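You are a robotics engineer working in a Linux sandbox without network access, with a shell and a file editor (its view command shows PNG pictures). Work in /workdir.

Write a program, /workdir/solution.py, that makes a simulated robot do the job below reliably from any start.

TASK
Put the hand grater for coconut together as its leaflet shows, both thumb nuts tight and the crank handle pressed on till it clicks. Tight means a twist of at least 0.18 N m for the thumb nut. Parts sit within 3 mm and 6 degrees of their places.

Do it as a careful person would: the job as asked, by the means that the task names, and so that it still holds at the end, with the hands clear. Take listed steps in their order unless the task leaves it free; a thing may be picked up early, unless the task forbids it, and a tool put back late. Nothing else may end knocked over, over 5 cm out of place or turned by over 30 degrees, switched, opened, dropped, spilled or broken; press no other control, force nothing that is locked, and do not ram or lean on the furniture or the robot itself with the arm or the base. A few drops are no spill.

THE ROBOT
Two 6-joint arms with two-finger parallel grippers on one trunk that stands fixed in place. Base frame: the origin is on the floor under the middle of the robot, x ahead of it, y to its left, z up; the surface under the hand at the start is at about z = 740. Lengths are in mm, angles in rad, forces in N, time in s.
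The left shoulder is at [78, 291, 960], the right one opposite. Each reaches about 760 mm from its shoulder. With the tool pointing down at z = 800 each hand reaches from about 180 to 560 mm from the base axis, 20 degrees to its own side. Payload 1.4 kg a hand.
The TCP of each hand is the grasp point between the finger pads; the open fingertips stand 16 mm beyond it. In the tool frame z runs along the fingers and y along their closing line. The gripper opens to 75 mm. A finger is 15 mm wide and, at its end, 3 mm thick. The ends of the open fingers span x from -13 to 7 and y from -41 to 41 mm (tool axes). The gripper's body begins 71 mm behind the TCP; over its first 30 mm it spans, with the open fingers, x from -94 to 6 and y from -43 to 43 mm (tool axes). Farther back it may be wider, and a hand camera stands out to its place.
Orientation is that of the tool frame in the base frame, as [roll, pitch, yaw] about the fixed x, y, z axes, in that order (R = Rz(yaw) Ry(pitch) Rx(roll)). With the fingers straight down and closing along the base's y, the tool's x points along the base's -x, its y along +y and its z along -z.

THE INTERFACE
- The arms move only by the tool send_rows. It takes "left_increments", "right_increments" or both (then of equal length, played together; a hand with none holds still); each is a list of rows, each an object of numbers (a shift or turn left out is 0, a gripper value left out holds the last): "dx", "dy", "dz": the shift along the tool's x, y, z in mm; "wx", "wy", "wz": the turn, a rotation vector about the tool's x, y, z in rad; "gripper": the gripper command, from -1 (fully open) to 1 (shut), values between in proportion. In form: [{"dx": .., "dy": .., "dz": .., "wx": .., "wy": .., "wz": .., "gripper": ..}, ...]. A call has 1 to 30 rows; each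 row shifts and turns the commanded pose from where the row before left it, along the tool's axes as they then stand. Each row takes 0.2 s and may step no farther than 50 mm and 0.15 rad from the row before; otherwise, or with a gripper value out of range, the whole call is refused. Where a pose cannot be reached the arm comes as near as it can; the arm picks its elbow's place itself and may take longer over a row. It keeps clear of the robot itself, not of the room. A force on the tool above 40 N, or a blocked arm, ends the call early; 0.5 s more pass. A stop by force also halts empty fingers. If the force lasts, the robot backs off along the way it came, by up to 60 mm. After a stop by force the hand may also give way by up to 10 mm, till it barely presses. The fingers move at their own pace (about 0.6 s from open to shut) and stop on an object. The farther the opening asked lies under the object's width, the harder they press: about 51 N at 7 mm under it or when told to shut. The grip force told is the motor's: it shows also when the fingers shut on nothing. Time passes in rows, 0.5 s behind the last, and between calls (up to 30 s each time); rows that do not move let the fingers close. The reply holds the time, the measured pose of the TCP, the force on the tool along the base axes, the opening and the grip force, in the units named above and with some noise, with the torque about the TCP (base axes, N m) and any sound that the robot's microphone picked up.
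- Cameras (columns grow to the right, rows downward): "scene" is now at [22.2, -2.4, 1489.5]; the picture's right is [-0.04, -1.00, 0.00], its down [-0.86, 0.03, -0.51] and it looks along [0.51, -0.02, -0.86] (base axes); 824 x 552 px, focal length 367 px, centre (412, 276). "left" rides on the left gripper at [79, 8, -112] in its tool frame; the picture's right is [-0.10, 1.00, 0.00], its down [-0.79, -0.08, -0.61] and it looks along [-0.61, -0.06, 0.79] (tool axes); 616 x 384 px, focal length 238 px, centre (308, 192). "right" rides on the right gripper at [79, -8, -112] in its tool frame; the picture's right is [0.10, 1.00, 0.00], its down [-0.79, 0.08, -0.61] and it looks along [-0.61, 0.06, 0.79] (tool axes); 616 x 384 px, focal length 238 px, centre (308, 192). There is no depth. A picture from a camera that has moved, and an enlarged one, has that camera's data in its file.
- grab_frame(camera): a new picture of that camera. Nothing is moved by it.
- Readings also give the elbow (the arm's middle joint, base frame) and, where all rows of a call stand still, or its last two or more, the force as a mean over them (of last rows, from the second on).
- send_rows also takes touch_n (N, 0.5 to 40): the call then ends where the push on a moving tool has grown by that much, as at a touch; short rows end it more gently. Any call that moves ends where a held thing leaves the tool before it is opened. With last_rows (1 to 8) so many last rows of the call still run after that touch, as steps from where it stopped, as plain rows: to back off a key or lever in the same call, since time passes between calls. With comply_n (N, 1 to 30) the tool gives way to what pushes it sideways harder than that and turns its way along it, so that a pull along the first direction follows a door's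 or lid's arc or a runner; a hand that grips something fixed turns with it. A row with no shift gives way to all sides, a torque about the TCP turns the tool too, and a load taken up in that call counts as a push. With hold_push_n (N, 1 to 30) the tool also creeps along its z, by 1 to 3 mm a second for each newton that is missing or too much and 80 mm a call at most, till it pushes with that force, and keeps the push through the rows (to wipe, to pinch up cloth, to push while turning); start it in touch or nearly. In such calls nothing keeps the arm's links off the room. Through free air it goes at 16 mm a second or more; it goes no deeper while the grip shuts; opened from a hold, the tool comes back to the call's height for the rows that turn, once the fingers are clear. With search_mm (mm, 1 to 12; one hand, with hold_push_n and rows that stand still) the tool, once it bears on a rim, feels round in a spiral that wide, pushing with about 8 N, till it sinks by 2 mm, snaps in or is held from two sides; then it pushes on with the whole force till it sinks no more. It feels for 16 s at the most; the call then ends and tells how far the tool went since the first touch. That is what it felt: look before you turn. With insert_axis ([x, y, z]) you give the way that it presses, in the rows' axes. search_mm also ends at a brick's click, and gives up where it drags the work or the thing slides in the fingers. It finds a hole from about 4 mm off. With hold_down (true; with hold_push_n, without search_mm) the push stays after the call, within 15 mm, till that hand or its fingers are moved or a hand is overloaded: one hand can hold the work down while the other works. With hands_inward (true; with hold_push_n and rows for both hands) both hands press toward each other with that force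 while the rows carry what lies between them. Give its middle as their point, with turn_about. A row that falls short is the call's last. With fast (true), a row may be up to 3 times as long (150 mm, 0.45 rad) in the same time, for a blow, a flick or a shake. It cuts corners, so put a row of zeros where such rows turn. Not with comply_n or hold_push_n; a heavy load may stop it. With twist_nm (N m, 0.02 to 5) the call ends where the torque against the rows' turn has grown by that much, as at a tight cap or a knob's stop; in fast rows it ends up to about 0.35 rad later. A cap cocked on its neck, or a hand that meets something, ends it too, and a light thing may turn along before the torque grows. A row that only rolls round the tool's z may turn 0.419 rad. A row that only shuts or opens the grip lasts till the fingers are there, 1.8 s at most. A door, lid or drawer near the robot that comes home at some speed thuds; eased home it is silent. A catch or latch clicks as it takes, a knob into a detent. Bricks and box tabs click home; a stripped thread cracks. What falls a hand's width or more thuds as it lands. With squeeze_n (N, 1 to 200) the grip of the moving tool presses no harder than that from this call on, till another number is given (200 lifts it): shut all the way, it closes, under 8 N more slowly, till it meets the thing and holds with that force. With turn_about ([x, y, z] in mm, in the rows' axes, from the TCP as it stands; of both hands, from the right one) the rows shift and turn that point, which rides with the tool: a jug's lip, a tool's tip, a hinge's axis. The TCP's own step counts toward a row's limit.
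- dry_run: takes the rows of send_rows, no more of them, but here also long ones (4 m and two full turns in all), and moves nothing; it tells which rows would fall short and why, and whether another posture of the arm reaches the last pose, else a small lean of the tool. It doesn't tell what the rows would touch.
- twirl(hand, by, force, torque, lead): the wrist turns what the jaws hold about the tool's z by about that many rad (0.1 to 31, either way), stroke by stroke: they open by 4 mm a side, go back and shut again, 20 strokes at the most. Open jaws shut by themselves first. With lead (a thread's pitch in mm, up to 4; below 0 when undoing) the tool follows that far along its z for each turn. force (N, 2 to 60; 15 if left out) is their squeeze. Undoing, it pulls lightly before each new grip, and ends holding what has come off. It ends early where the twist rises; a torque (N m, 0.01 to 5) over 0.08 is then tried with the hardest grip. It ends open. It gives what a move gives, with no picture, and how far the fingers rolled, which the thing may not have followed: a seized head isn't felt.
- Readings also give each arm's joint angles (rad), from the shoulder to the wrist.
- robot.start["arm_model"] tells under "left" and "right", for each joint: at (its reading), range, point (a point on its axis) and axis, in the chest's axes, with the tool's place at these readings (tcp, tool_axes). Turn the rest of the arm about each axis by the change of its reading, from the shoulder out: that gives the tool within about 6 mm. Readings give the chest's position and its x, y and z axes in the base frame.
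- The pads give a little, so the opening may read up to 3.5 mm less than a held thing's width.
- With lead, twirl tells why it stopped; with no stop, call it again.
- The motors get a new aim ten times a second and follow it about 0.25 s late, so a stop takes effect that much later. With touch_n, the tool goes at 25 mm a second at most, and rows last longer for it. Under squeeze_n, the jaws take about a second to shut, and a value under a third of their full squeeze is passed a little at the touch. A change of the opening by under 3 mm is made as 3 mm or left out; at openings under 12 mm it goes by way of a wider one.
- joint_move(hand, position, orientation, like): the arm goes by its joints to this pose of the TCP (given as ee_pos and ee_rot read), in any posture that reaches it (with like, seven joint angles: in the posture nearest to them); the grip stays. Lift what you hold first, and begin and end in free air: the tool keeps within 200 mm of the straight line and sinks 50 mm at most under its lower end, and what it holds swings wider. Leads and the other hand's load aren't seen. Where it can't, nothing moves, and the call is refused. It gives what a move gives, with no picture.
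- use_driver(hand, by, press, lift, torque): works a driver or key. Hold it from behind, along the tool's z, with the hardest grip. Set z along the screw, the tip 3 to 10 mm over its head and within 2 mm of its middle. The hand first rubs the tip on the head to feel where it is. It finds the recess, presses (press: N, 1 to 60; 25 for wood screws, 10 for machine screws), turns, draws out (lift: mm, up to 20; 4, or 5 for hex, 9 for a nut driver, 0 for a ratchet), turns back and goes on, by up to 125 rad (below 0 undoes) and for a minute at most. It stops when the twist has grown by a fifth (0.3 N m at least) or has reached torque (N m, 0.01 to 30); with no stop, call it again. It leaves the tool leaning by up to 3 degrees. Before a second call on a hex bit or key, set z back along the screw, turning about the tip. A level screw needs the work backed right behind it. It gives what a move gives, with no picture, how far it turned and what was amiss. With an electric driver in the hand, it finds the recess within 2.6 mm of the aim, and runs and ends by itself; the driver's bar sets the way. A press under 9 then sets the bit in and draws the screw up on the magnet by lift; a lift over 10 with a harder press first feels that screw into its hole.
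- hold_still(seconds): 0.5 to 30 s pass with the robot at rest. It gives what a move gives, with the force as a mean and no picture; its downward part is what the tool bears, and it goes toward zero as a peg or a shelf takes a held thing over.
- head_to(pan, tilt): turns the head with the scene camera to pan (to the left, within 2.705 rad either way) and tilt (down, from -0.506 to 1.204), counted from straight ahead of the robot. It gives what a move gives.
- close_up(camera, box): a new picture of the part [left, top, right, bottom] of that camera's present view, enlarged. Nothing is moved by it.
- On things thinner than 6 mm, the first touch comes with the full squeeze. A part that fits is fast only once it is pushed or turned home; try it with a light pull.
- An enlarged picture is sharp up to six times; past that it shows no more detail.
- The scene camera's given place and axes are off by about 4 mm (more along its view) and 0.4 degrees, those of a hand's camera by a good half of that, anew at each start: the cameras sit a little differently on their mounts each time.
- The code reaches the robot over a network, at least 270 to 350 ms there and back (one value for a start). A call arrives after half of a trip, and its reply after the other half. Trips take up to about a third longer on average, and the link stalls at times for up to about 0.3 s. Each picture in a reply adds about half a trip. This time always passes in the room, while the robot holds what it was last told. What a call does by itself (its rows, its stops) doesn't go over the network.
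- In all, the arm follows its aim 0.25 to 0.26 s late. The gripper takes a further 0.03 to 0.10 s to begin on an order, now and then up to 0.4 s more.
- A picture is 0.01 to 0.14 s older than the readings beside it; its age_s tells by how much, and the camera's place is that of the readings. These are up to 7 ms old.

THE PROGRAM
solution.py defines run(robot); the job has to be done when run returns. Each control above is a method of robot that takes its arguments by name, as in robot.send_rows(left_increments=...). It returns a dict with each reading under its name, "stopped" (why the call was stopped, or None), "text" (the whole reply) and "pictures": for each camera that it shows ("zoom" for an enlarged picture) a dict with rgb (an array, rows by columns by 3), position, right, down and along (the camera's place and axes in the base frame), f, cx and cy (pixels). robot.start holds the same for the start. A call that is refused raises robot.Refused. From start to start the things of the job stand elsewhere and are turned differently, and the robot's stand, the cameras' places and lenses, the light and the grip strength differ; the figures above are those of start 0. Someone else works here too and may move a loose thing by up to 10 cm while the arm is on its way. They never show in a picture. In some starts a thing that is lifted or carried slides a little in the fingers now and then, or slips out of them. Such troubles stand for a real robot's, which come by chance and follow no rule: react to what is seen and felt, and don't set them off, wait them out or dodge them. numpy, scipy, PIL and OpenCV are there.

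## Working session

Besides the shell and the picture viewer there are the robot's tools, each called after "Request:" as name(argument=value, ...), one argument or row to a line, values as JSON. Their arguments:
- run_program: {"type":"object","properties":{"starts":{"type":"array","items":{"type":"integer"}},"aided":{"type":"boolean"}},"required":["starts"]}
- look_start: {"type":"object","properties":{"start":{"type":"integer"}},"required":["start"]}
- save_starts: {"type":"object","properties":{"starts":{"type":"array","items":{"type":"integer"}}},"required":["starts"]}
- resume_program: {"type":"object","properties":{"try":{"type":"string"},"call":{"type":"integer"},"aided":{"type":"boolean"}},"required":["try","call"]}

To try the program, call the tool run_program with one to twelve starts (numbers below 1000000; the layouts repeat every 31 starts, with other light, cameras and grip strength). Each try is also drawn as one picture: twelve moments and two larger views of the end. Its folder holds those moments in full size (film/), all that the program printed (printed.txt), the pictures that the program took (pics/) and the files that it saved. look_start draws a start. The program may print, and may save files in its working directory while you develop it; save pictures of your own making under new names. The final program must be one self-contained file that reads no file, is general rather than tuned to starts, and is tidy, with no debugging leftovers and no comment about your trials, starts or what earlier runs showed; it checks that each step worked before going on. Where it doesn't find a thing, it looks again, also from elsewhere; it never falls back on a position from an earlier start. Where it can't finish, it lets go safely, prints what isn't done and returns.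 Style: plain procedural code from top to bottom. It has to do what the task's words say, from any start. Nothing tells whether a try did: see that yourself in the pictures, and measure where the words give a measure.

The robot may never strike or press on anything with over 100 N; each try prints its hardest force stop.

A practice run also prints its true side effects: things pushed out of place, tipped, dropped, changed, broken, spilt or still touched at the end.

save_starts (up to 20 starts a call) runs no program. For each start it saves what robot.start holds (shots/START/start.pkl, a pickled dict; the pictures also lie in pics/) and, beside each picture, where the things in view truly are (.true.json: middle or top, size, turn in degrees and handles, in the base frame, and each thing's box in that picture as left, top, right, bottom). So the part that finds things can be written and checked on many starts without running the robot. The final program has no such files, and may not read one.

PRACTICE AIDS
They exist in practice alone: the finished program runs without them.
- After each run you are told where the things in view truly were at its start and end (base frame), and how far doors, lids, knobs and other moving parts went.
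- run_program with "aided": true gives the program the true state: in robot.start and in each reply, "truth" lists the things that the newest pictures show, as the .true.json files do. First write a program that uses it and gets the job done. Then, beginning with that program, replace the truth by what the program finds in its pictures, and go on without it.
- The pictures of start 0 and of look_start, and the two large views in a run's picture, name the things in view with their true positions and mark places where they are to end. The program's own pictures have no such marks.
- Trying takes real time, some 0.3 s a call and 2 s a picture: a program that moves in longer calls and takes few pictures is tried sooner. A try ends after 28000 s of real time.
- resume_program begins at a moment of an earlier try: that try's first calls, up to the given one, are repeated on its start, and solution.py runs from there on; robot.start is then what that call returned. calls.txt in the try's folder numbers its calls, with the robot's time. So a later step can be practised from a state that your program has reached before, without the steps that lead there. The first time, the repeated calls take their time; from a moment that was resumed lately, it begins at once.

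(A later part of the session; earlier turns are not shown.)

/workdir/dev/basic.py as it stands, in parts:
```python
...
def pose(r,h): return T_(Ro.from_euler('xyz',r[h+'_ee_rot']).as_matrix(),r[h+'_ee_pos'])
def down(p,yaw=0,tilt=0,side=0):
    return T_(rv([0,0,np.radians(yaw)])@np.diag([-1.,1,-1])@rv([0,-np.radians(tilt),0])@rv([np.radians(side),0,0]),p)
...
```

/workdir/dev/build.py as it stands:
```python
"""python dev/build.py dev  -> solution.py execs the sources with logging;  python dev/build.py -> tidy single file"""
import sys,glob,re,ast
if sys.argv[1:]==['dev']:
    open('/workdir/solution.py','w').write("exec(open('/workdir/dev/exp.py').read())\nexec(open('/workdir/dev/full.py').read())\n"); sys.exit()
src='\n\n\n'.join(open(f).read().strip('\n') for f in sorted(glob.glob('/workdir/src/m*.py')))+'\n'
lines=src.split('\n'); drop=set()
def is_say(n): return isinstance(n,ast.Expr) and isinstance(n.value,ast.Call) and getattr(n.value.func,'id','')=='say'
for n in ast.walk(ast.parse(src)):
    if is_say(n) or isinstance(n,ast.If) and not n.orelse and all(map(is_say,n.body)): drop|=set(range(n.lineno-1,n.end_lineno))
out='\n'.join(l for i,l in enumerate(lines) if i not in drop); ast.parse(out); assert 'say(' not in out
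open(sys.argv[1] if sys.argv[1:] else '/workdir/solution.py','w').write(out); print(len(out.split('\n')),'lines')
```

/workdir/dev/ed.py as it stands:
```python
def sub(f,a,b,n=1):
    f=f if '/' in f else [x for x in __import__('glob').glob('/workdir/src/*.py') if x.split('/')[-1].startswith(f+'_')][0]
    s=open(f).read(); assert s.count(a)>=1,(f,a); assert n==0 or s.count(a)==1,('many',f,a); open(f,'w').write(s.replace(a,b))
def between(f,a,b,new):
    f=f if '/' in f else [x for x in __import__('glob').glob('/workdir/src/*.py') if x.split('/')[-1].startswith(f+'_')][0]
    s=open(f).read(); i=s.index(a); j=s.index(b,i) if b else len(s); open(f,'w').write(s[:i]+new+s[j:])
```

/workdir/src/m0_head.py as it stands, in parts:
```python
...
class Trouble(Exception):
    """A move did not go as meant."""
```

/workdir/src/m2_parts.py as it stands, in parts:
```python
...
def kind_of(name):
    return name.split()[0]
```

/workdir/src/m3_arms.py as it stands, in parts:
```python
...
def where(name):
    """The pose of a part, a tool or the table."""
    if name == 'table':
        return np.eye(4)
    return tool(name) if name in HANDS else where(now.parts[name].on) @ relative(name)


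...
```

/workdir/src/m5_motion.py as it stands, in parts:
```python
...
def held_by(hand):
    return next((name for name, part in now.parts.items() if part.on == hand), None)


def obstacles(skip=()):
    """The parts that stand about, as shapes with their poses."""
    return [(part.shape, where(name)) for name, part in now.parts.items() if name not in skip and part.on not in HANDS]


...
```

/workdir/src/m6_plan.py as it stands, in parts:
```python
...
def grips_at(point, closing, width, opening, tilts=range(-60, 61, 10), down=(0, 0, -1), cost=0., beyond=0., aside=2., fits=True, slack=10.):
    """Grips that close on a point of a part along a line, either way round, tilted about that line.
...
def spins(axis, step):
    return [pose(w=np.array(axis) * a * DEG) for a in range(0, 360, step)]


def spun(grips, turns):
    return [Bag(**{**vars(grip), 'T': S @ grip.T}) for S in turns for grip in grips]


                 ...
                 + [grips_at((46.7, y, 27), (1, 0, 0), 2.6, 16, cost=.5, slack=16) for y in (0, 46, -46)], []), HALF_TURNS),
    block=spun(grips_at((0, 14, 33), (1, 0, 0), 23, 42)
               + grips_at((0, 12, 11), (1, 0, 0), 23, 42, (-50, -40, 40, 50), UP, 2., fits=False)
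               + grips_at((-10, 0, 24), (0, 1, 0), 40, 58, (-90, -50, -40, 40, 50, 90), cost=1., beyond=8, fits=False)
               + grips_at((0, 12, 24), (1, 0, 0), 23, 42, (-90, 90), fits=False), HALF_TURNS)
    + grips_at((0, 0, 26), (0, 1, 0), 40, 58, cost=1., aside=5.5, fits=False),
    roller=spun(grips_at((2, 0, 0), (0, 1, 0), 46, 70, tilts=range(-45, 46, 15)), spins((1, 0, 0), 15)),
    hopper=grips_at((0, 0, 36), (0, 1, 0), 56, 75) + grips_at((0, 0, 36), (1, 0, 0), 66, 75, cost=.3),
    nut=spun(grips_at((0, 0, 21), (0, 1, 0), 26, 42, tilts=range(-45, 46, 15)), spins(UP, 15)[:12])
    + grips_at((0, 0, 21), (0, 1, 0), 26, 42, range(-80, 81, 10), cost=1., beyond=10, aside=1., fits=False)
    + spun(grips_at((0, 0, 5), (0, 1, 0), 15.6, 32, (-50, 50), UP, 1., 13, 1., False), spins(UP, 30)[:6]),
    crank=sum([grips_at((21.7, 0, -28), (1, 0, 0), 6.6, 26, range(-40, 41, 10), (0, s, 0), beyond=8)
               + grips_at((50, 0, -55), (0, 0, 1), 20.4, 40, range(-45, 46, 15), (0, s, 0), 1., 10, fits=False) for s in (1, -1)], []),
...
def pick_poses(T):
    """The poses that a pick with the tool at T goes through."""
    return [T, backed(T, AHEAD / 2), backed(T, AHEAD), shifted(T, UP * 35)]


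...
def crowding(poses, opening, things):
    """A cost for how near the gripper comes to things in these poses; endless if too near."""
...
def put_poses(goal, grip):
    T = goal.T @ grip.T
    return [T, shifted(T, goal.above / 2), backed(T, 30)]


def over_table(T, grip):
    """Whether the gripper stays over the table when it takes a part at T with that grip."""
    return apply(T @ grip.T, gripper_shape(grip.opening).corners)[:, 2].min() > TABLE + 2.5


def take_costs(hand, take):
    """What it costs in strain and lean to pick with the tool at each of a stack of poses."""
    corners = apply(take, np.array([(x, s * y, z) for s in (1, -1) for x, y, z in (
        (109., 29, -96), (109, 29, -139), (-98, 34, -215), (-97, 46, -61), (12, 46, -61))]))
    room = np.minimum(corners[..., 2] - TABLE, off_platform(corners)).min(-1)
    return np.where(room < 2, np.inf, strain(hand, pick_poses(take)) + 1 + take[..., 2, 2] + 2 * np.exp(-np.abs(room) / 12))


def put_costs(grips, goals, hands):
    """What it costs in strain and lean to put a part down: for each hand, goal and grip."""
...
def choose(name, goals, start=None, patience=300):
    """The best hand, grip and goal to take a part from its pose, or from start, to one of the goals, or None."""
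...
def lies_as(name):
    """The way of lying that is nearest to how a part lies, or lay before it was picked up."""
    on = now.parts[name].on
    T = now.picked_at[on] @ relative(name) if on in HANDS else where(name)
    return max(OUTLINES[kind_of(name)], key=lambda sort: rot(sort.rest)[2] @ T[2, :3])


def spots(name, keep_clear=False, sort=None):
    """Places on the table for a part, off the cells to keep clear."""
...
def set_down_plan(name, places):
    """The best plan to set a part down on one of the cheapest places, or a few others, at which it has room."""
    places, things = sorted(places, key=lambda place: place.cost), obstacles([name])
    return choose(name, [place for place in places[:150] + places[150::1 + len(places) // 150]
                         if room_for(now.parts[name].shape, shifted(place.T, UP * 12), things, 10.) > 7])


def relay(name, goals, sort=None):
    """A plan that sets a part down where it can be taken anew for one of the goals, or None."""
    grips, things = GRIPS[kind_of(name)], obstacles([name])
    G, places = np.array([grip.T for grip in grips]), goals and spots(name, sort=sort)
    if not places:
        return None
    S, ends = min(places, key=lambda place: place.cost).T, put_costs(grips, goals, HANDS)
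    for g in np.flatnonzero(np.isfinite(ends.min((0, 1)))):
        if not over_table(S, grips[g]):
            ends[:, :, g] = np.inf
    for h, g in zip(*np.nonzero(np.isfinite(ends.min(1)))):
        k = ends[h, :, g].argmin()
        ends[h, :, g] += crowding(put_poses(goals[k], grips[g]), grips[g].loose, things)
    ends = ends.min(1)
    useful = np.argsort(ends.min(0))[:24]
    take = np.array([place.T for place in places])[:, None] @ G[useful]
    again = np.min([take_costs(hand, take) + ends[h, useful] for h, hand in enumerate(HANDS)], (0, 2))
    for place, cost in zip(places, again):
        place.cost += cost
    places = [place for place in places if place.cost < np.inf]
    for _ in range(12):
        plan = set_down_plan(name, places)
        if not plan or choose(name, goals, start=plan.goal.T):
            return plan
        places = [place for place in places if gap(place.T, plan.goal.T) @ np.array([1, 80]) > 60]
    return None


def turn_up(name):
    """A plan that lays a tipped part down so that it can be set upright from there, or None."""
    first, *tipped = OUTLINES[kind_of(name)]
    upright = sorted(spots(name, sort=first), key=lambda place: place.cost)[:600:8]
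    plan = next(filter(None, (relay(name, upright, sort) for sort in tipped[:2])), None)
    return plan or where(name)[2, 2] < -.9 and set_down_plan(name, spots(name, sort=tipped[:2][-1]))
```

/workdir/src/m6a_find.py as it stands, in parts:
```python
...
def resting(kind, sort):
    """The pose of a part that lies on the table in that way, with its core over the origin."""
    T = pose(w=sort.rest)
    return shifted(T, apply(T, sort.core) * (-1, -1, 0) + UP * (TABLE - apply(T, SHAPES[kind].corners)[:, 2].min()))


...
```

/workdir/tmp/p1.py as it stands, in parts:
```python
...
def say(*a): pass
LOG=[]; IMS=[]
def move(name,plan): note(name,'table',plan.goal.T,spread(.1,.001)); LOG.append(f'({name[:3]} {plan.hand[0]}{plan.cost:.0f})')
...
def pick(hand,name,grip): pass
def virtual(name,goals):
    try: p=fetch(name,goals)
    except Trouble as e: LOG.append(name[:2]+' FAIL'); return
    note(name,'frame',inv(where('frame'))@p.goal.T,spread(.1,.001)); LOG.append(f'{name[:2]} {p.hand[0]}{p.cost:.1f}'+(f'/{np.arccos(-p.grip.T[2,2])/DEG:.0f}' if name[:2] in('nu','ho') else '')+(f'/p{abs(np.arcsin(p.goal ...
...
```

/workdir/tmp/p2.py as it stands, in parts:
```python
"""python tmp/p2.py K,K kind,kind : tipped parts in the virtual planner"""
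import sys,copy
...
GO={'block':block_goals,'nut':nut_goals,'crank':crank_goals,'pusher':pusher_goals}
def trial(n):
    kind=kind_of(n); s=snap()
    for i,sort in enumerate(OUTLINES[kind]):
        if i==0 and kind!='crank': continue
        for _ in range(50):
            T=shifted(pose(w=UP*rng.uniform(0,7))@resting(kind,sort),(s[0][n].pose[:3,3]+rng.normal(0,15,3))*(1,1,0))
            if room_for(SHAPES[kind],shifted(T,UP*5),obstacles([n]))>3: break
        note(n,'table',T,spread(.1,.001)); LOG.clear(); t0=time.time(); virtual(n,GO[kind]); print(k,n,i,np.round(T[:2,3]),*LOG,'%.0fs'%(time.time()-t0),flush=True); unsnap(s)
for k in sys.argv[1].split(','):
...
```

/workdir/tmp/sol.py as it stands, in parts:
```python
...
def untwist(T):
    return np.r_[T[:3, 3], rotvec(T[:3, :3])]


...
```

```bash
cd /workdir; python - <<'E'
s=open('tmp/p2.py').read()
s=s.replace("""t0=time.time(); virtual(n,GO[kind]);""","""t0=time.time(); LOG.append(takeable(n)); virtual(n,GO[kind]);""")
s=s.replace("def trial(n):","""def takeable(n):
    grips=GRIPS[kind_of(n)]; things=obstacles(); take=where(n)@np.array([g.T for g in grips]); c=np.min([take_costs(h,take) for h in HANDS],0)
    g=[g for g in np.flatnonzero(np.isfinite(c)) if over_table(where(n),grips[g])]
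    return f'<{len(g)}/{sum(np.isfinite(crowding(pick_poses(take[i])[:3],grips[i].opening,things)) for i in g)}>'
if 'quick' in sys.argv:
    def make_way(*a): raise Trouble('')
def trial(n):""")
open('tmp/p2.py','w').write(s)
E
timeout 560 python tmp/p2.py 0,3,5,9 block,nut 0 quick > tmp/o1.txt 2>&1 & timeout 560 python tmp/p2.py 10,12,14,17 block,nut 0 quick > tmp/o2.txt 2>&1; wait; cat tmp/o1.txt tmp/o2.txt | sort -k2,2 -k3,4 -s | cut -c1-120
```

```text
0 block 2 1 [337. 146.] <5/2> (blo l5) bl l2.3 3s
3 block 2 1 [ 485. -238.] <4/4> (blo r5) bl r2.0 1s
5 block 2 1 [309.  95.] <9/3> (blo r6) bl r2.2 3s
9 block 2 1 [251. -29.] <7/6> (blo l4) bl r1.0 1s
10 block 2 1 [327. 170.] <1/1> (blo l5) bl l1.9 6s
12 block 2 1 [351. 284.] <1/1> (blo l5) bl l1.9 6s
14 block 2 1 [267. 252.] <9/6> (blo r7) bl l1.3 2s
17 block 2 1 [217. -59.] <7/4> bl r2.2 0s
0 block 2 2 [323. 165.] <1/0> bl FAIL 4s
3 block 2 2 [ 474. -227.] <5/2> (blo r9) (blo l5) bl r1.8 4s
5 block 2 2 [298.  60.] <2/0> bl FAIL 4s
9 block 2 2 [267. -44.] <3/2> bl FAIL 4s
10 block 2 2 [313. 189.] <1/1> bl FAIL 12s
12 block 2 2 [340. 297.] <2/1> (blo l8) (blo l4) bl l0.9 13s
14 block 2 2 [274. 239.] <1/1> (blo l10) (blo l4) bl l0.4 9s
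17 block 2 2 [206. -74.] <0/0> bl FAIL 4s
0 block 2 3 [306. 131.] <10/0> bl FAIL 5s
3 block 2 3 [ 479. -218.] <4/2> bl FAIL 4s
5 block 2 3 [307.  60.] <8/5> (blo l7) bl l1.9 4s
9 block 2 3 [252. -48.] <10/2> bl FAIL 4s
10 block 2 3 [296. 155.] <8/5> bl FAIL 12s
12 block 2 3 [335. 313.] <7/5> (blo l7) (blo r3) bl l1.0 11s
14 block 2 3 [237. 283.] <6/2> bl FAIL 9s
17 block 2 3 [217. -64.] <3/0> bl FAIL 4s
0 nut 2 1 [ 585. -245.] <0/0> nu FAIL 7s
3 nut 2 1 [ 601. -346.] <3/2> (nut r5) nu r0.9/15 2s
5 nut 2 1 [ 318. -159.] <6/3> (nut r6) (nut r3) nu r0.8/15 10s
9 nut 2 1 [ 485. -495.] <2/2> (nut r6) (nut r3) nu r1.0/15 8s
10 nut 2 1 [541.  63.] <0/0> nu FAIL 15s
12 nut 2 1 [534.  53.] <3/3> (nut r3) nu l0.8/15 4s
14 nut 2 1 [276. 190.] <4/3> (nut l5) (nut l3) nu l1.2/15 12s
17 nut 2 1 [ 303. -303.] <5/3> (nut r5) (nut r3) nu r0.8/15 10s
0 nut 2 2 [ 582. -221.] <1/1> nu FAIL 7s
3 nut 2 2 [ 621. -328.] <2/0> nu FAIL 5s
5 nut 2 2 [ 325. -172.] <8/7> (nut r6) nu r0.8/15 3s
9 nut 2 2 [ 488. -528.] <1/1> nu FAIL 7s
10 nut 2 2 [538.  87.] <1/1> nu FAIL 14s
12 nut 2 2 [512.  35.] <7/7> (nut l5) (nut l3) nu l0.8/15 14s
14 nut 2 2 [254. 172.] <2/1> nu FAIL 11s
17 nut 2 2 [ 268. -301.] <3/2> (nut r6) (nut r3) nu r0.8/15 10s
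0 nut 2 3 [ 624. -241.] <5/4> nu FAIL 8s
3 nut 2 3 [ 582. -340.] <6/0> nu FAIL 5s
5 nut 2 3 [ 287. -179.] <7/1> nu FAIL 9s
9 nut 2 3 [ 469. -516.] <6/1> nu FAIL 8s
10 nut 2 3 [580.  67.] <6/3> nu FAIL 15s
12 nut 2 3 [520.  25.] <7/5> nu FAIL 12s
14 nut 2 3 [263. 208.] <6/1> nu FAIL 11s
17 nut 2 3 [ 285. -315.] <4/1> nu FAIL 9s
```

```bash
cd /workdir; for r in 045_start42 045_start17 043_start3 037_start1; do echo == $r; grep -A60 "TROUBLE.*left the tool" runs/$r/dbg.txt | grep -E "sighting|PLAN|MOVE|confirm" | awk '!/sighting/ || $5>0.5 || $4>0.5' | head -5 | cut -c1-150; done; grep -l "g 0.[0-9] .*" /dev/null; for f in runs/0{37,40,41,42,43,44,45}_start*/dbg.txt; do grep -H TROUBLE $f | sed -E 's/runs.//; s/.dbg.txt//' | cut -c1-110 | head -2; done
```

```text
== 045_start42
[128|201] sighting block 1 0.73 [310.     5.     0.52] [0. 0. 0.]
[129|201] sighting block 1 0 [ 351.5  -402.5    -1.57] [90.  0.  0.]
[130|201] sighting block 1 0 [ 306.21 -404.93    1.75] [90.  0.  0.]
[131|201] sighting block 1 0 [ 348.46 -406.92   -2.79] [ 0. 90.  0.]
[132|201] sighting block 1 0 [ 317.21 -403.     -0.52] [ 0. 90.  0.]
== 045_start17
[543|1208] sighting pusher 0.64 [263.   -95.5    1.47] [0. 0. 0.]
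[544|1208] sighting pusher 0 [263.  -95.5   0. ] [0. 0. 0.]
[545|1208] sighting pusher 0 [263.   -95.5    3.04] [0. 0. 0.]
[548|1222] confirm pusher 0.79
[548|1222] PLAN pusher right 1.41 [-1.73  0.   72.    0.    2.62  0.  ] [0.  0.  5.5 0.  0.  0. ]
== 043_start3
[214|360] sighting block 2 0.77 [ 497.5  -310.      0.35] [0. 0. 0.]
[215|360] sighting block 2 0.61 [ 487.71 -286.84    0.35] [90.  0.  0.]
[216|360] sighting block 2 0.56 [ 504.79 -330.66   -2.79] [90.  0.  0.]
[217|360] sighting block 2 0.77 [ 497.5  -310.      0.35] [180.   0.   0.]
[218|360] sighting block 2 0 [ 497.5  -310.      1.92] [180.   0.   0.]
== 037_start1
[187|321] sighting block 2 0.73 [280.  192.5   1.4]
[188|321] sighting block 2 0 [280.   192.5    2.97]
[191|327] confirm block 2 0.74
[191|327] MOVE block 2 left 1.9 [ -0.   -12.    33.     2.22   2.22   0.  ] [280. 200.   0.]
[212|360] PLAN block 2 right 0.8 [ -0.   -15.73  32.    -1.93   1.93   0.52] [-60.     0.    82.     0.     0.     3.14]
037_start0:[89|126] TROUBLE pan the left camera does not find the pan
037_start1:[152|257] TROUBLE block 2 the left camera does not find the block 2
037_start1:[179|311] TROUBLE block 2 the left camera does not find the block 2
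037_start12:[245|400] TROUBLE hopper the hopper is not down in its place
037_start12:[378|750] TROUBLE nut 2 the left camera does not find the nut 2 and frame
037_start3:[441|895] TROUBLE nut 2 the right camera does not find the nut 2 and frame
037_start3:[459|948] TROUBLE nut 2 the fingers did not close well on the nut 2
037_start5:[438|873] TROUBLE nut 2 the fingers did not close well on the nut 2
037_start5:[443|880] TROUBLE nut 2 the right camera does not find the nut 2
037_start6:[108|179] TROUBLE block 1 the left camera does not find the block 1
037_start6:[298|520] TROUBLE hopper the left camera does not find the frame
037_start8:[340|716] TROUBLE nut 2 the fingers did not close well on the nut 2
037_start8:[345|722] TROUBLE nut 2 the right camera does not find the nut 2
037_start9:[446|1012] TROUBLE crank the right camera does not find the crank
040_start12:[215|350] TROUBLE hopper the left camera does not find the nut 2
040_start12:[292|511] TROUBLE hopper the nut 2 cannot be found
041_start12:[271|468] TROUBLE nut 1 the left camera does not find the nut 1
041_start12:[277|484] TROUBLE nut 1 the left camera does not find the nut 1
042_start12:[378|782] TROUBLE nut 2 the left camera does not find the nut 2
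043_start11:[120|208] TROUBLE pan the pan is not in the middle
043_start15:[165|270] TROUBLE block 2 the left camera does not find the block 2
043_start2:[100|155] TROUBLE pan the pan is not in the middle
043_start3:[206|350] TROUBLE block 2 the right camera does not find the block 2
043_start3:[208|354] TROUBLE block 2 the right arm stopped: stopped in row 1 (right hand): the held thing left
043_start6:[107|178] TROUBLE block 1 the left camera does not find the block 1
043_start8:[157|271] TROUBLE block 2 the right camera does not find the block 2
044_start10:[107|165] TROUBLE pan the left arm stopped: stopped in row 14 (left hand): the held thing left the
044_start13:[172|298] TROUBLE block 1 the left camera does not find the block 1 
044_start17:[114|177] TROUBLE pan the right camera does not find the pan 
044_start17:[227|386] TROUBLE pan the pan cannot be found 
044_start19:[208|335] TROUBLE frame the pan is not in the middle 
044_start2:[424|860] TROUBLE nut 2 the right camera does not find the nut 2 
044_start7:[58|79] TROUBLE pan the left camera does not find the pan 
044_start7:[126|203] TROUBLE pan the right camera does not find the pan 
044_start8:[195|334] TROUBLE frame the right camera does not find the pusher 
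044_start8:[695|1315] TROUBLE nut 2 the right camera does not find the nut 2 
045_start17:[539|1203] TROUBLE pusher the right arm stopped: stopped in row 4 (right hand): the held thing lef
045_start31:[191|328] TROUBLE block 1 the right arm stopped: out of reach 
045_start32:[236|386] TROUBLE frame the left camera does not find the pan 
045_start33:[252|466] TROUBLE block 2 no free way for the left hand 
045_start33:[255|470] TROUBLE block 2 no free way for the left hand 
045_start34:[304|502] TROUBLE frame the pan is not in the middle 
045_start37:[326|562] TROUBLE hopper the left camera does not find the hopper 
045_start42:[119|186] TROUBLE block 1 the left camera does not find the block 1 
045_start42:[121|189] TROUBLE block 1 the left arm stopped: stopped in row 1 (left hand): the held thing left 
045_start7:[79|120] TROUBLE pan the left camera does not find the block 1 
045_start8:[158|270] TROUBLE block 2 the left camera does not find the block 2 
045_start8:[259|454] TROUBLE roller the right arm stopped: out of reach 
```

```bash
cd /workdir; python - <<'E'
import sys; sys.path.insert(0,'dev')
from ed import *
between('m6',"    block=spun(grips_at((0, 14, 33)","    roller=spun(",'''    block=spun(grips_at((0, 14, 33), (1, 0, 0), 23, 42)
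               + grips_at((0, 12, 11), (1, 0, 0), 23, 42, (-50, -40, -20, 0, 20, 40, 50), UP, 2., fits=False)
               + grips_at((-10, 0, 24), (0, 1, 0), 40, 56, (-130, -110, -90, -70, -50, -40, 40, 50, 90), cost=1., beyond=8, fits=False)
               + grips_at((-10, 0, 14), (0, 1, 0), 40, 56, (-50, -40, 40, 50), UP, 2., 8, fits=False)
               + sum([grips_at((-6, y, 22), UP, 44, 60, range(-40, 41, 20), (1, 0, 0), 1., 4, fits=False) for y in (13, -13)], [])
               + grips_at((0, 12, 24), (1, 0, 0), 23, 42, (-110, -90, -70, 70, 90, 110), fits=False), HALF_TURNS)
    + grips_at((0, 0, 26), (0, 1, 0), 40, 58, cost=1., aside=5.5, fits=False),
''')
between('m6',"    + grips_at((0, 0, 21), (0, 1, 0), 26, 42, range(-80, 81, 10)","    crank=sum(",'''    + spun(grips_at((0, 0, 21), (0, 1, 0), 26, 40, range(-130, 131, 10), cost=1., beyond=10, aside=1., fits=False),
           [pose(w=UP * turn * DEG) for turn in (0, 15, -15)])
    + spun(grips_at((0, 0, 13.8), UP, 27.6, 42, [0], (1, 0, 0), 2., 10, 1., False), spins(UP, 15))
    + spun(grips_at((0, 0, 5), (0, 1, 0), 15.6, 32, (-50, -40, -20, 0, 20, 40, 50), UP, 1., 13, 1., False), spins(UP, 30)[:6]),
''')
sub('m6',"upright = sorted(spots(name, sort=first), key=lambda place: place.cost)[:600:8]","upright = sorted(spots(name, sort=first), key=lambda place: place.cost)[:2000:23]")
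E
timeout 560 python tmp/p2.py 0,3,5,9 block,nut 0 quick > tmp/o1.txt 2>&1 & timeout 560 python tmp/p2.py 10,12,14,17 block,nut 0 quick > tmp/o2.txt 2>&1; wait; cat tmp/o1.txt tmp/o2.txt | sort -k2,2 -k3,4 -s | cut -c1-120
```

```text
0 block 2 1 [337. 146.] <9/5> (blo l5) bl l2.3 3s
3 block 2 1 [ 485. -238.] <6/5> (blo r5) bl r2.0 1s
5 block 2 1 [309.  95.] <13/3> (blo r6) bl r2.2 3s
9 block 2 1 [251. -29.] <12/10> (blo l4) bl r1.0 2s
10 block 2 1 [327. 170.] <3/3> (blo l5) bl l1.9 7s
12 block 2 1 [351. 284.] <4/4> (blo l5) bl l1.9 6s
14 block 2 1 [267. 252.] <13/10> (blo r7) bl l1.3 3s
17 block 2 1 [217. -59.] <8/5> bl r2.2 0s
0 block 2 2 [323. 165.] <20/7> bl FAIL 4s
3 block 2 2 [ 474. -227.] <16/6> (blo r8) (blo l5) bl r1.8 4s
5 block 2 2 [298.  60.] <21/0> bl FAIL 5s
9 block 2 2 [267. -44.] <22/5> bl FAIL 5s
10 block 2 2 [313. 189.] <18/15> (blo l6) (blo r5) bl l0.5 21s
12 block 2 2 [340. 297.] <16/13> (blo l6) (blo l6) bl l0.9 16s
14 block 2 2 [274. 239.] <18/15> (blo l6) (blo l4) bl l0.4 11s
17 block 2 2 [206. -74.] <6/0> bl FAIL 5s
0 block 2 3 [306. 131.] <25/4> bl FAIL 5s
3 block 2 3 [ 479. -218.] <12/4> bl FAIL 4s
5 block 2 3 [307.  60.] <22/12> (blo l7) bl l1.9 4s
9 block 2 3 [252. -48.] <25/10> bl FAIL 6s
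10 block 2 3 [296. 155.] <22/14> bl FAIL 14s
12 block 2 3 [335. 313.] <19/17> (blo l7) (blo r3) bl l1.0 12s
14 block 2 3 [237. 283.] <15/9> (blo l7) bl l2.0 7s
17 block 2 3 [217. -64.] <13/4> bl FAIL 5s
0 nut 2 1 [ 585. -245.] <3/3> (nut r7) (nut r3) nu r0.9/15 9s
3 nut 2 1 [ 601. -346.] <4/3> (nut r5) nu r0.9/15 2s
5 nut 2 1 [ 318. -159.] <11/6> nu FAIL 9s
9 nut 2 1 [ 485. -495.] <7/4> (nut r6) (nut r3) nu r1.0/15 11s
10 nut 2 1 [541.  63.] <3/3> (nut l7) (nut r3) nu l1.2/15 17s
12 nut 2 1 [508. 292.] <11/1> (nut l4) nu l0.7/15 5s
14 nut 2 1 [276. 190.] <13/10> (nut l6) (nut l3) nu l1.2/15 14s
17 nut 2 1 [ 303. -303.] <10/7> (nut r5) (nut r3) nu r0.8/15 12s
0 nut 2 2 [ 582. -221.] <8/8> nu FAIL 8s
3 nut 2 2 [ 621. -328.] <4/0> nu FAIL 6s
5 nut 2 2 [ 325. -172.] <21/17> (nut r6) nu r0.8/15 4s
9 nut 2 2 [ 488. -528.] <8/6> (nut r7) (nut r3) nu r0.9/15 10s
10 nut 2 2 [538.  87.] <5/5> (nut l8) (nut r3) nu l1.2/15 17s
12 nut 2 2 [486. 274.] <16/3> (nut l8) (nut l3) nu l0.7/15 17s
14 nut 2 2 [254. 172.] <12/8> nu FAIL 11s
17 nut 2 2 [ 268. -301.] <12/8> nu FAIL 8s
0 nut 2 3 [ 624. -241.] <10/8> nu FAIL 8s
3 nut 2 3 [ 582. -340.] <22/7> nu FAIL 6s
5 nut 2 3 [ 287. -179.] <45/25> nu FAIL 11s
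9 nut 2 3 [ 469. -516.] <36/22> nu FAIL 9s
10 nut 2 3 [580.  67.] <12/7> nu FAIL 17s
12 nut 2 3 [494. 264.] <34/5> nu FAIL 16s
14 nut 2 3 [263. 208.] <39/25> nu FAIL 12s
17 nut 2 3 [ 285. -315.] <36/21> nu FAIL 11s
```

```bash
cd /workdir; python - <<'E'
import sys; sys.path.insert(0,'dev')
from ed import *
between('m6',"    S, ends = min(places, key=lambda place: place.cost).T","    useful = np.argsort(",'''    S, costs = min(places, key=lambda place: place.cost).T, put_costs(grips, goals, HANDS)
    ends = np.full((len(HANDS), len(grips)), np.inf)
    for h, g in zip(*np.nonzero(np.isfinite(costs.min(1)) & [over_table(S, grip) for grip in grips])):
        for k in np.argsort(costs[h, :, g])[:12 if goals[0].on == 'table' else 3]:
            if ends[h, g] == np.inf > costs[h, k, g]:
                ends[h, g] = costs[h, k, g] + crowding(put_poses(goals[k], grips[g]), grips[g].loose, things)
''')
E
cat >> tmp/p3.py <<'E'
first=OUTLINES[kind][0]; up=sorted(spots(n,sort=first),key=lambda p:p.cost)[:2000:23]
for j,s in enumerate(OUTLINES[kind][1:3]):
    S=resting(kind,s); c=put_costs(grips,up,HANDS); ok=[g for g in range(len(grips)) if over_table(S,grips[g]) and over_table(resting(kind,first),grips[g])]
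    print('sort',j+1,[(g,int(np.isfinite(c[:,:,g]).sum()),sum(np.isfinite(crowding(put_poses(up[k],grips[g]),grips[g].loose,things)) for k in np.flatnonzero(np.isfinite(c[:,:,g].min(0))))) for g in ok])
    print('can lay',bool(set_down_plan(n,spots(n,sort=s))),'relay',bool(relay(n,up,s)))
E
for a in '17 "nut 2" 2 268 -301 1' '9 "block 2" 2 267 -44 2' '5 "nut 2" 3 287 -179 0'; do eval python tmp/p3.py $a | sed 's/np.float64//g; s/np.int64//g' | grep -vE "spots|takeable" | cut -c1-400; done
```

```text
relay usual None 3.1946051120758057
turn_up True 3.0803165435791016
sort 1 [(176, 60, (27)), (177, 67, (32)), (178, 70, (41)), (211, 58, (25)), (212, 46, (13))]
can lay True relay True
sort 2 []
can lay True relay False
relay usual None 1.473907709121704
turn_up True 8.066276550292969
sort 1 [(1, 58, (24)), (23, 35, (18))]
can lay False relay False
sort 2 [(44, 55, (26)), (55, 31, (14))]
can lay True relay True
relay usual None 3.528921127319336
turn_up False 5.7700629234313965
sort 1 [(176, 51, (22)), (177, 54, (25)), (178, 55, (41)), (211, 34, (24)), (212, 27, (16))]
can lay False relay False
sort 2 []
can lay False relay False
```

```bash
cd /workdir; python - <<'E'
import sys; sys.path.insert(0,'dev')
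from ed import *
s=open('src/m6_plan.py').read(); a=s.index('def turn_up')
s=s[:a]+'''def turn_up(name):
    """A plan that lays a tipped part down so that it can be set upright from there, or else tips over one that is upside down."""
    first, *tipped = OUTLINES[kind_of(name)]
    upright = sorted(spots(name, sort=first), key=lambda place: place.cost)[:2000:23]
    plan = next(filter(None, (relay(name, upright, sort) for sort in tipped[:2])), None)
    leaning = Bag(core=first.core, rest=np.array([0, 112, 0]) * DEG)
    return plan or where(name)[2, 2] < -.9 and set_down_plan(name, spots(name, sort=leaning))
'''
open('src/m6_plan.py','w').write(s)
E
timeout 560 python tmp/p2.py 0,3,5,9 block,nut 0 quick > tmp/o1.txt 2>&1 & timeout 560 python tmp/p2.py 10,12,14,17 block,nut 0 quick > tmp/o2.txt 2>&1; wait; cat tmp/o1.txt tmp/o2.txt | sort -k2,2 -k3,4 -s | grep -E "FAIL|2 3 " | cut -c1-120
```

```text
5 block 2 2 [298.  60.] <21/0> bl FAIL 5s
17 block 2 2 [206. -74.] <6/0> bl FAIL 5s
0 block 2 3 [306. 131.] <25/4> bl FAIL 6s
3 block 2 3 [ 479. -218.] <12/4> bl FAIL 5s
5 block 2 3 [307.  60.] <22/12> bl FAIL 6s
9 block 2 3 [252. -48.] <25/10> (blo l4) (blo l8) (blo r7) bl r0.9 14s
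10 block 2 3 [296. 155.] <22/14> (blo l5) (blo l7) (blo r4) bl l0.5 32s
12 block 2 3 [335. 313.] <19/17> (blo l7) (blo r3) bl l1.0 11s
14 block 2 3 [237. 283.] <15/9> (blo l7) bl l2.0 7s
17 block 2 3 [217. -64.] <13/4> bl FAIL 6s
3 nut 2 2 [ 621. -328.] <4/0> nu FAIL 6s
14 nut 2 2 [254. 172.] <12/8> nu FAIL 12s
0 nut 2 3 [ 624. -241.] <10/8> nu FAIL 10s
3 nut 2 3 [ 582. -340.] <22/7> (nut r4) (nut r10) (nut l3) nu r1.0/15 14s
5 nut 2 3 [ 287. -179.] <45/25> (nut r3) nu FAIL 19s
9 nut 2 3 [ 469. -516.] <36/22> (nut r3) (nut r7) (nut r3) nu r0.9/15 20s
10 nut 2 3 [580.  67.] <12/7> nu FAIL 17s
12 nut 2 3 [494. 264.] <34/5> nu FAIL 15s
14 nut 2 3 [263. 208.] <39/25> (nut l2) nu FAIL 25s
17 nut 2 3 [ 285. -315.] <36/21> (nut r2) nu FAIL 18s
```

```bash
cd /workdir; python - <<'E'
import sys; sys.path.insert(0,'dev')
from ed import *
between('m7',"def fetch(name, goals):","# ---------------------------------------------------------------- putting a part into a fit",'''def move_for(name, goals):
    """A plan that sets a part down, or up, on its way to one of the goals; or None."""
    usual = OUTLINES[kind_of(name)][0]
    return relay(name, goals, usual) or lies_as(name) is not usual and (relay(name, goals) or turn_up(name))


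def fetch(name, goals):
    """Have a part in hand for one of the goals. Where no grip suits both ends, set it down elsewhere first."""
    for _ in range(5):
        plan = choose(name, goals())
        if plan:
            say('PLAN', name, plan.hand, round(plan.cost, 2), untwist(plan.grip.T), untwist(plan.goal.pose))
            if held_by(plan.hand) != name:
                pick(plan.hand, name, plan.grip)
            return plan
        plan = move_for(name, goals())
        if plan:
            move(name, plan)
        else:
            make_way(name, lambda: choose(name, goals()) or move_for(name, goals()))
    raise Trouble(f'no grip takes the {name} to its place')


''')
E
python tmp/p1.py 0,1,2,3,4,5,6,7,8,9 > tmp/o1.txt 2>&1 & python tmp/p1.py 10,11,12,13,14,15,16,17,18,19 > tmp/o2.txt 2>&1; wait; cat tmp/o1.txt tmp/o2.txt | grep -E "FAIL|Error|^(0|7|17) "; python dev/build.py dev
```

```text
0 pa l1.5/p15 nr0.9 (rol r2) (pus l1) TOW r50 -105,-15 571>469 nr0.5 bl l0.5 bl r1.1 ro r1.3 <469> ho l0.9/30 nu r0.7/15 [r10/140] nu r1.3/30 [r10/140] cr r1.7 pu l1.4 8s
7 (pan l1) (pan r1) (blo l1) (rol l2) (hop r4) (nut r1) TOW r50 -195,15 678>488 pa r1.3/p15 nl0.4 bl l0.3 bl l0.7 ro l2.4 <488> ho r1.7/40 nu r1.0/15 [l30/150] nu l1.8/30 [l20/100] cr r2.1 pu r2.9 58s
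17 pa l2.0/p15 nr0.5 bl r1.2 (blo l3) bl l0.8 ro r3.1 <470> ho l1.5/30 nu r0.8/0 [l30/150] nu r0.8/15 [r40/85] (pus r1) (cra r3) cr r1.2 pu r1.5 8s
```

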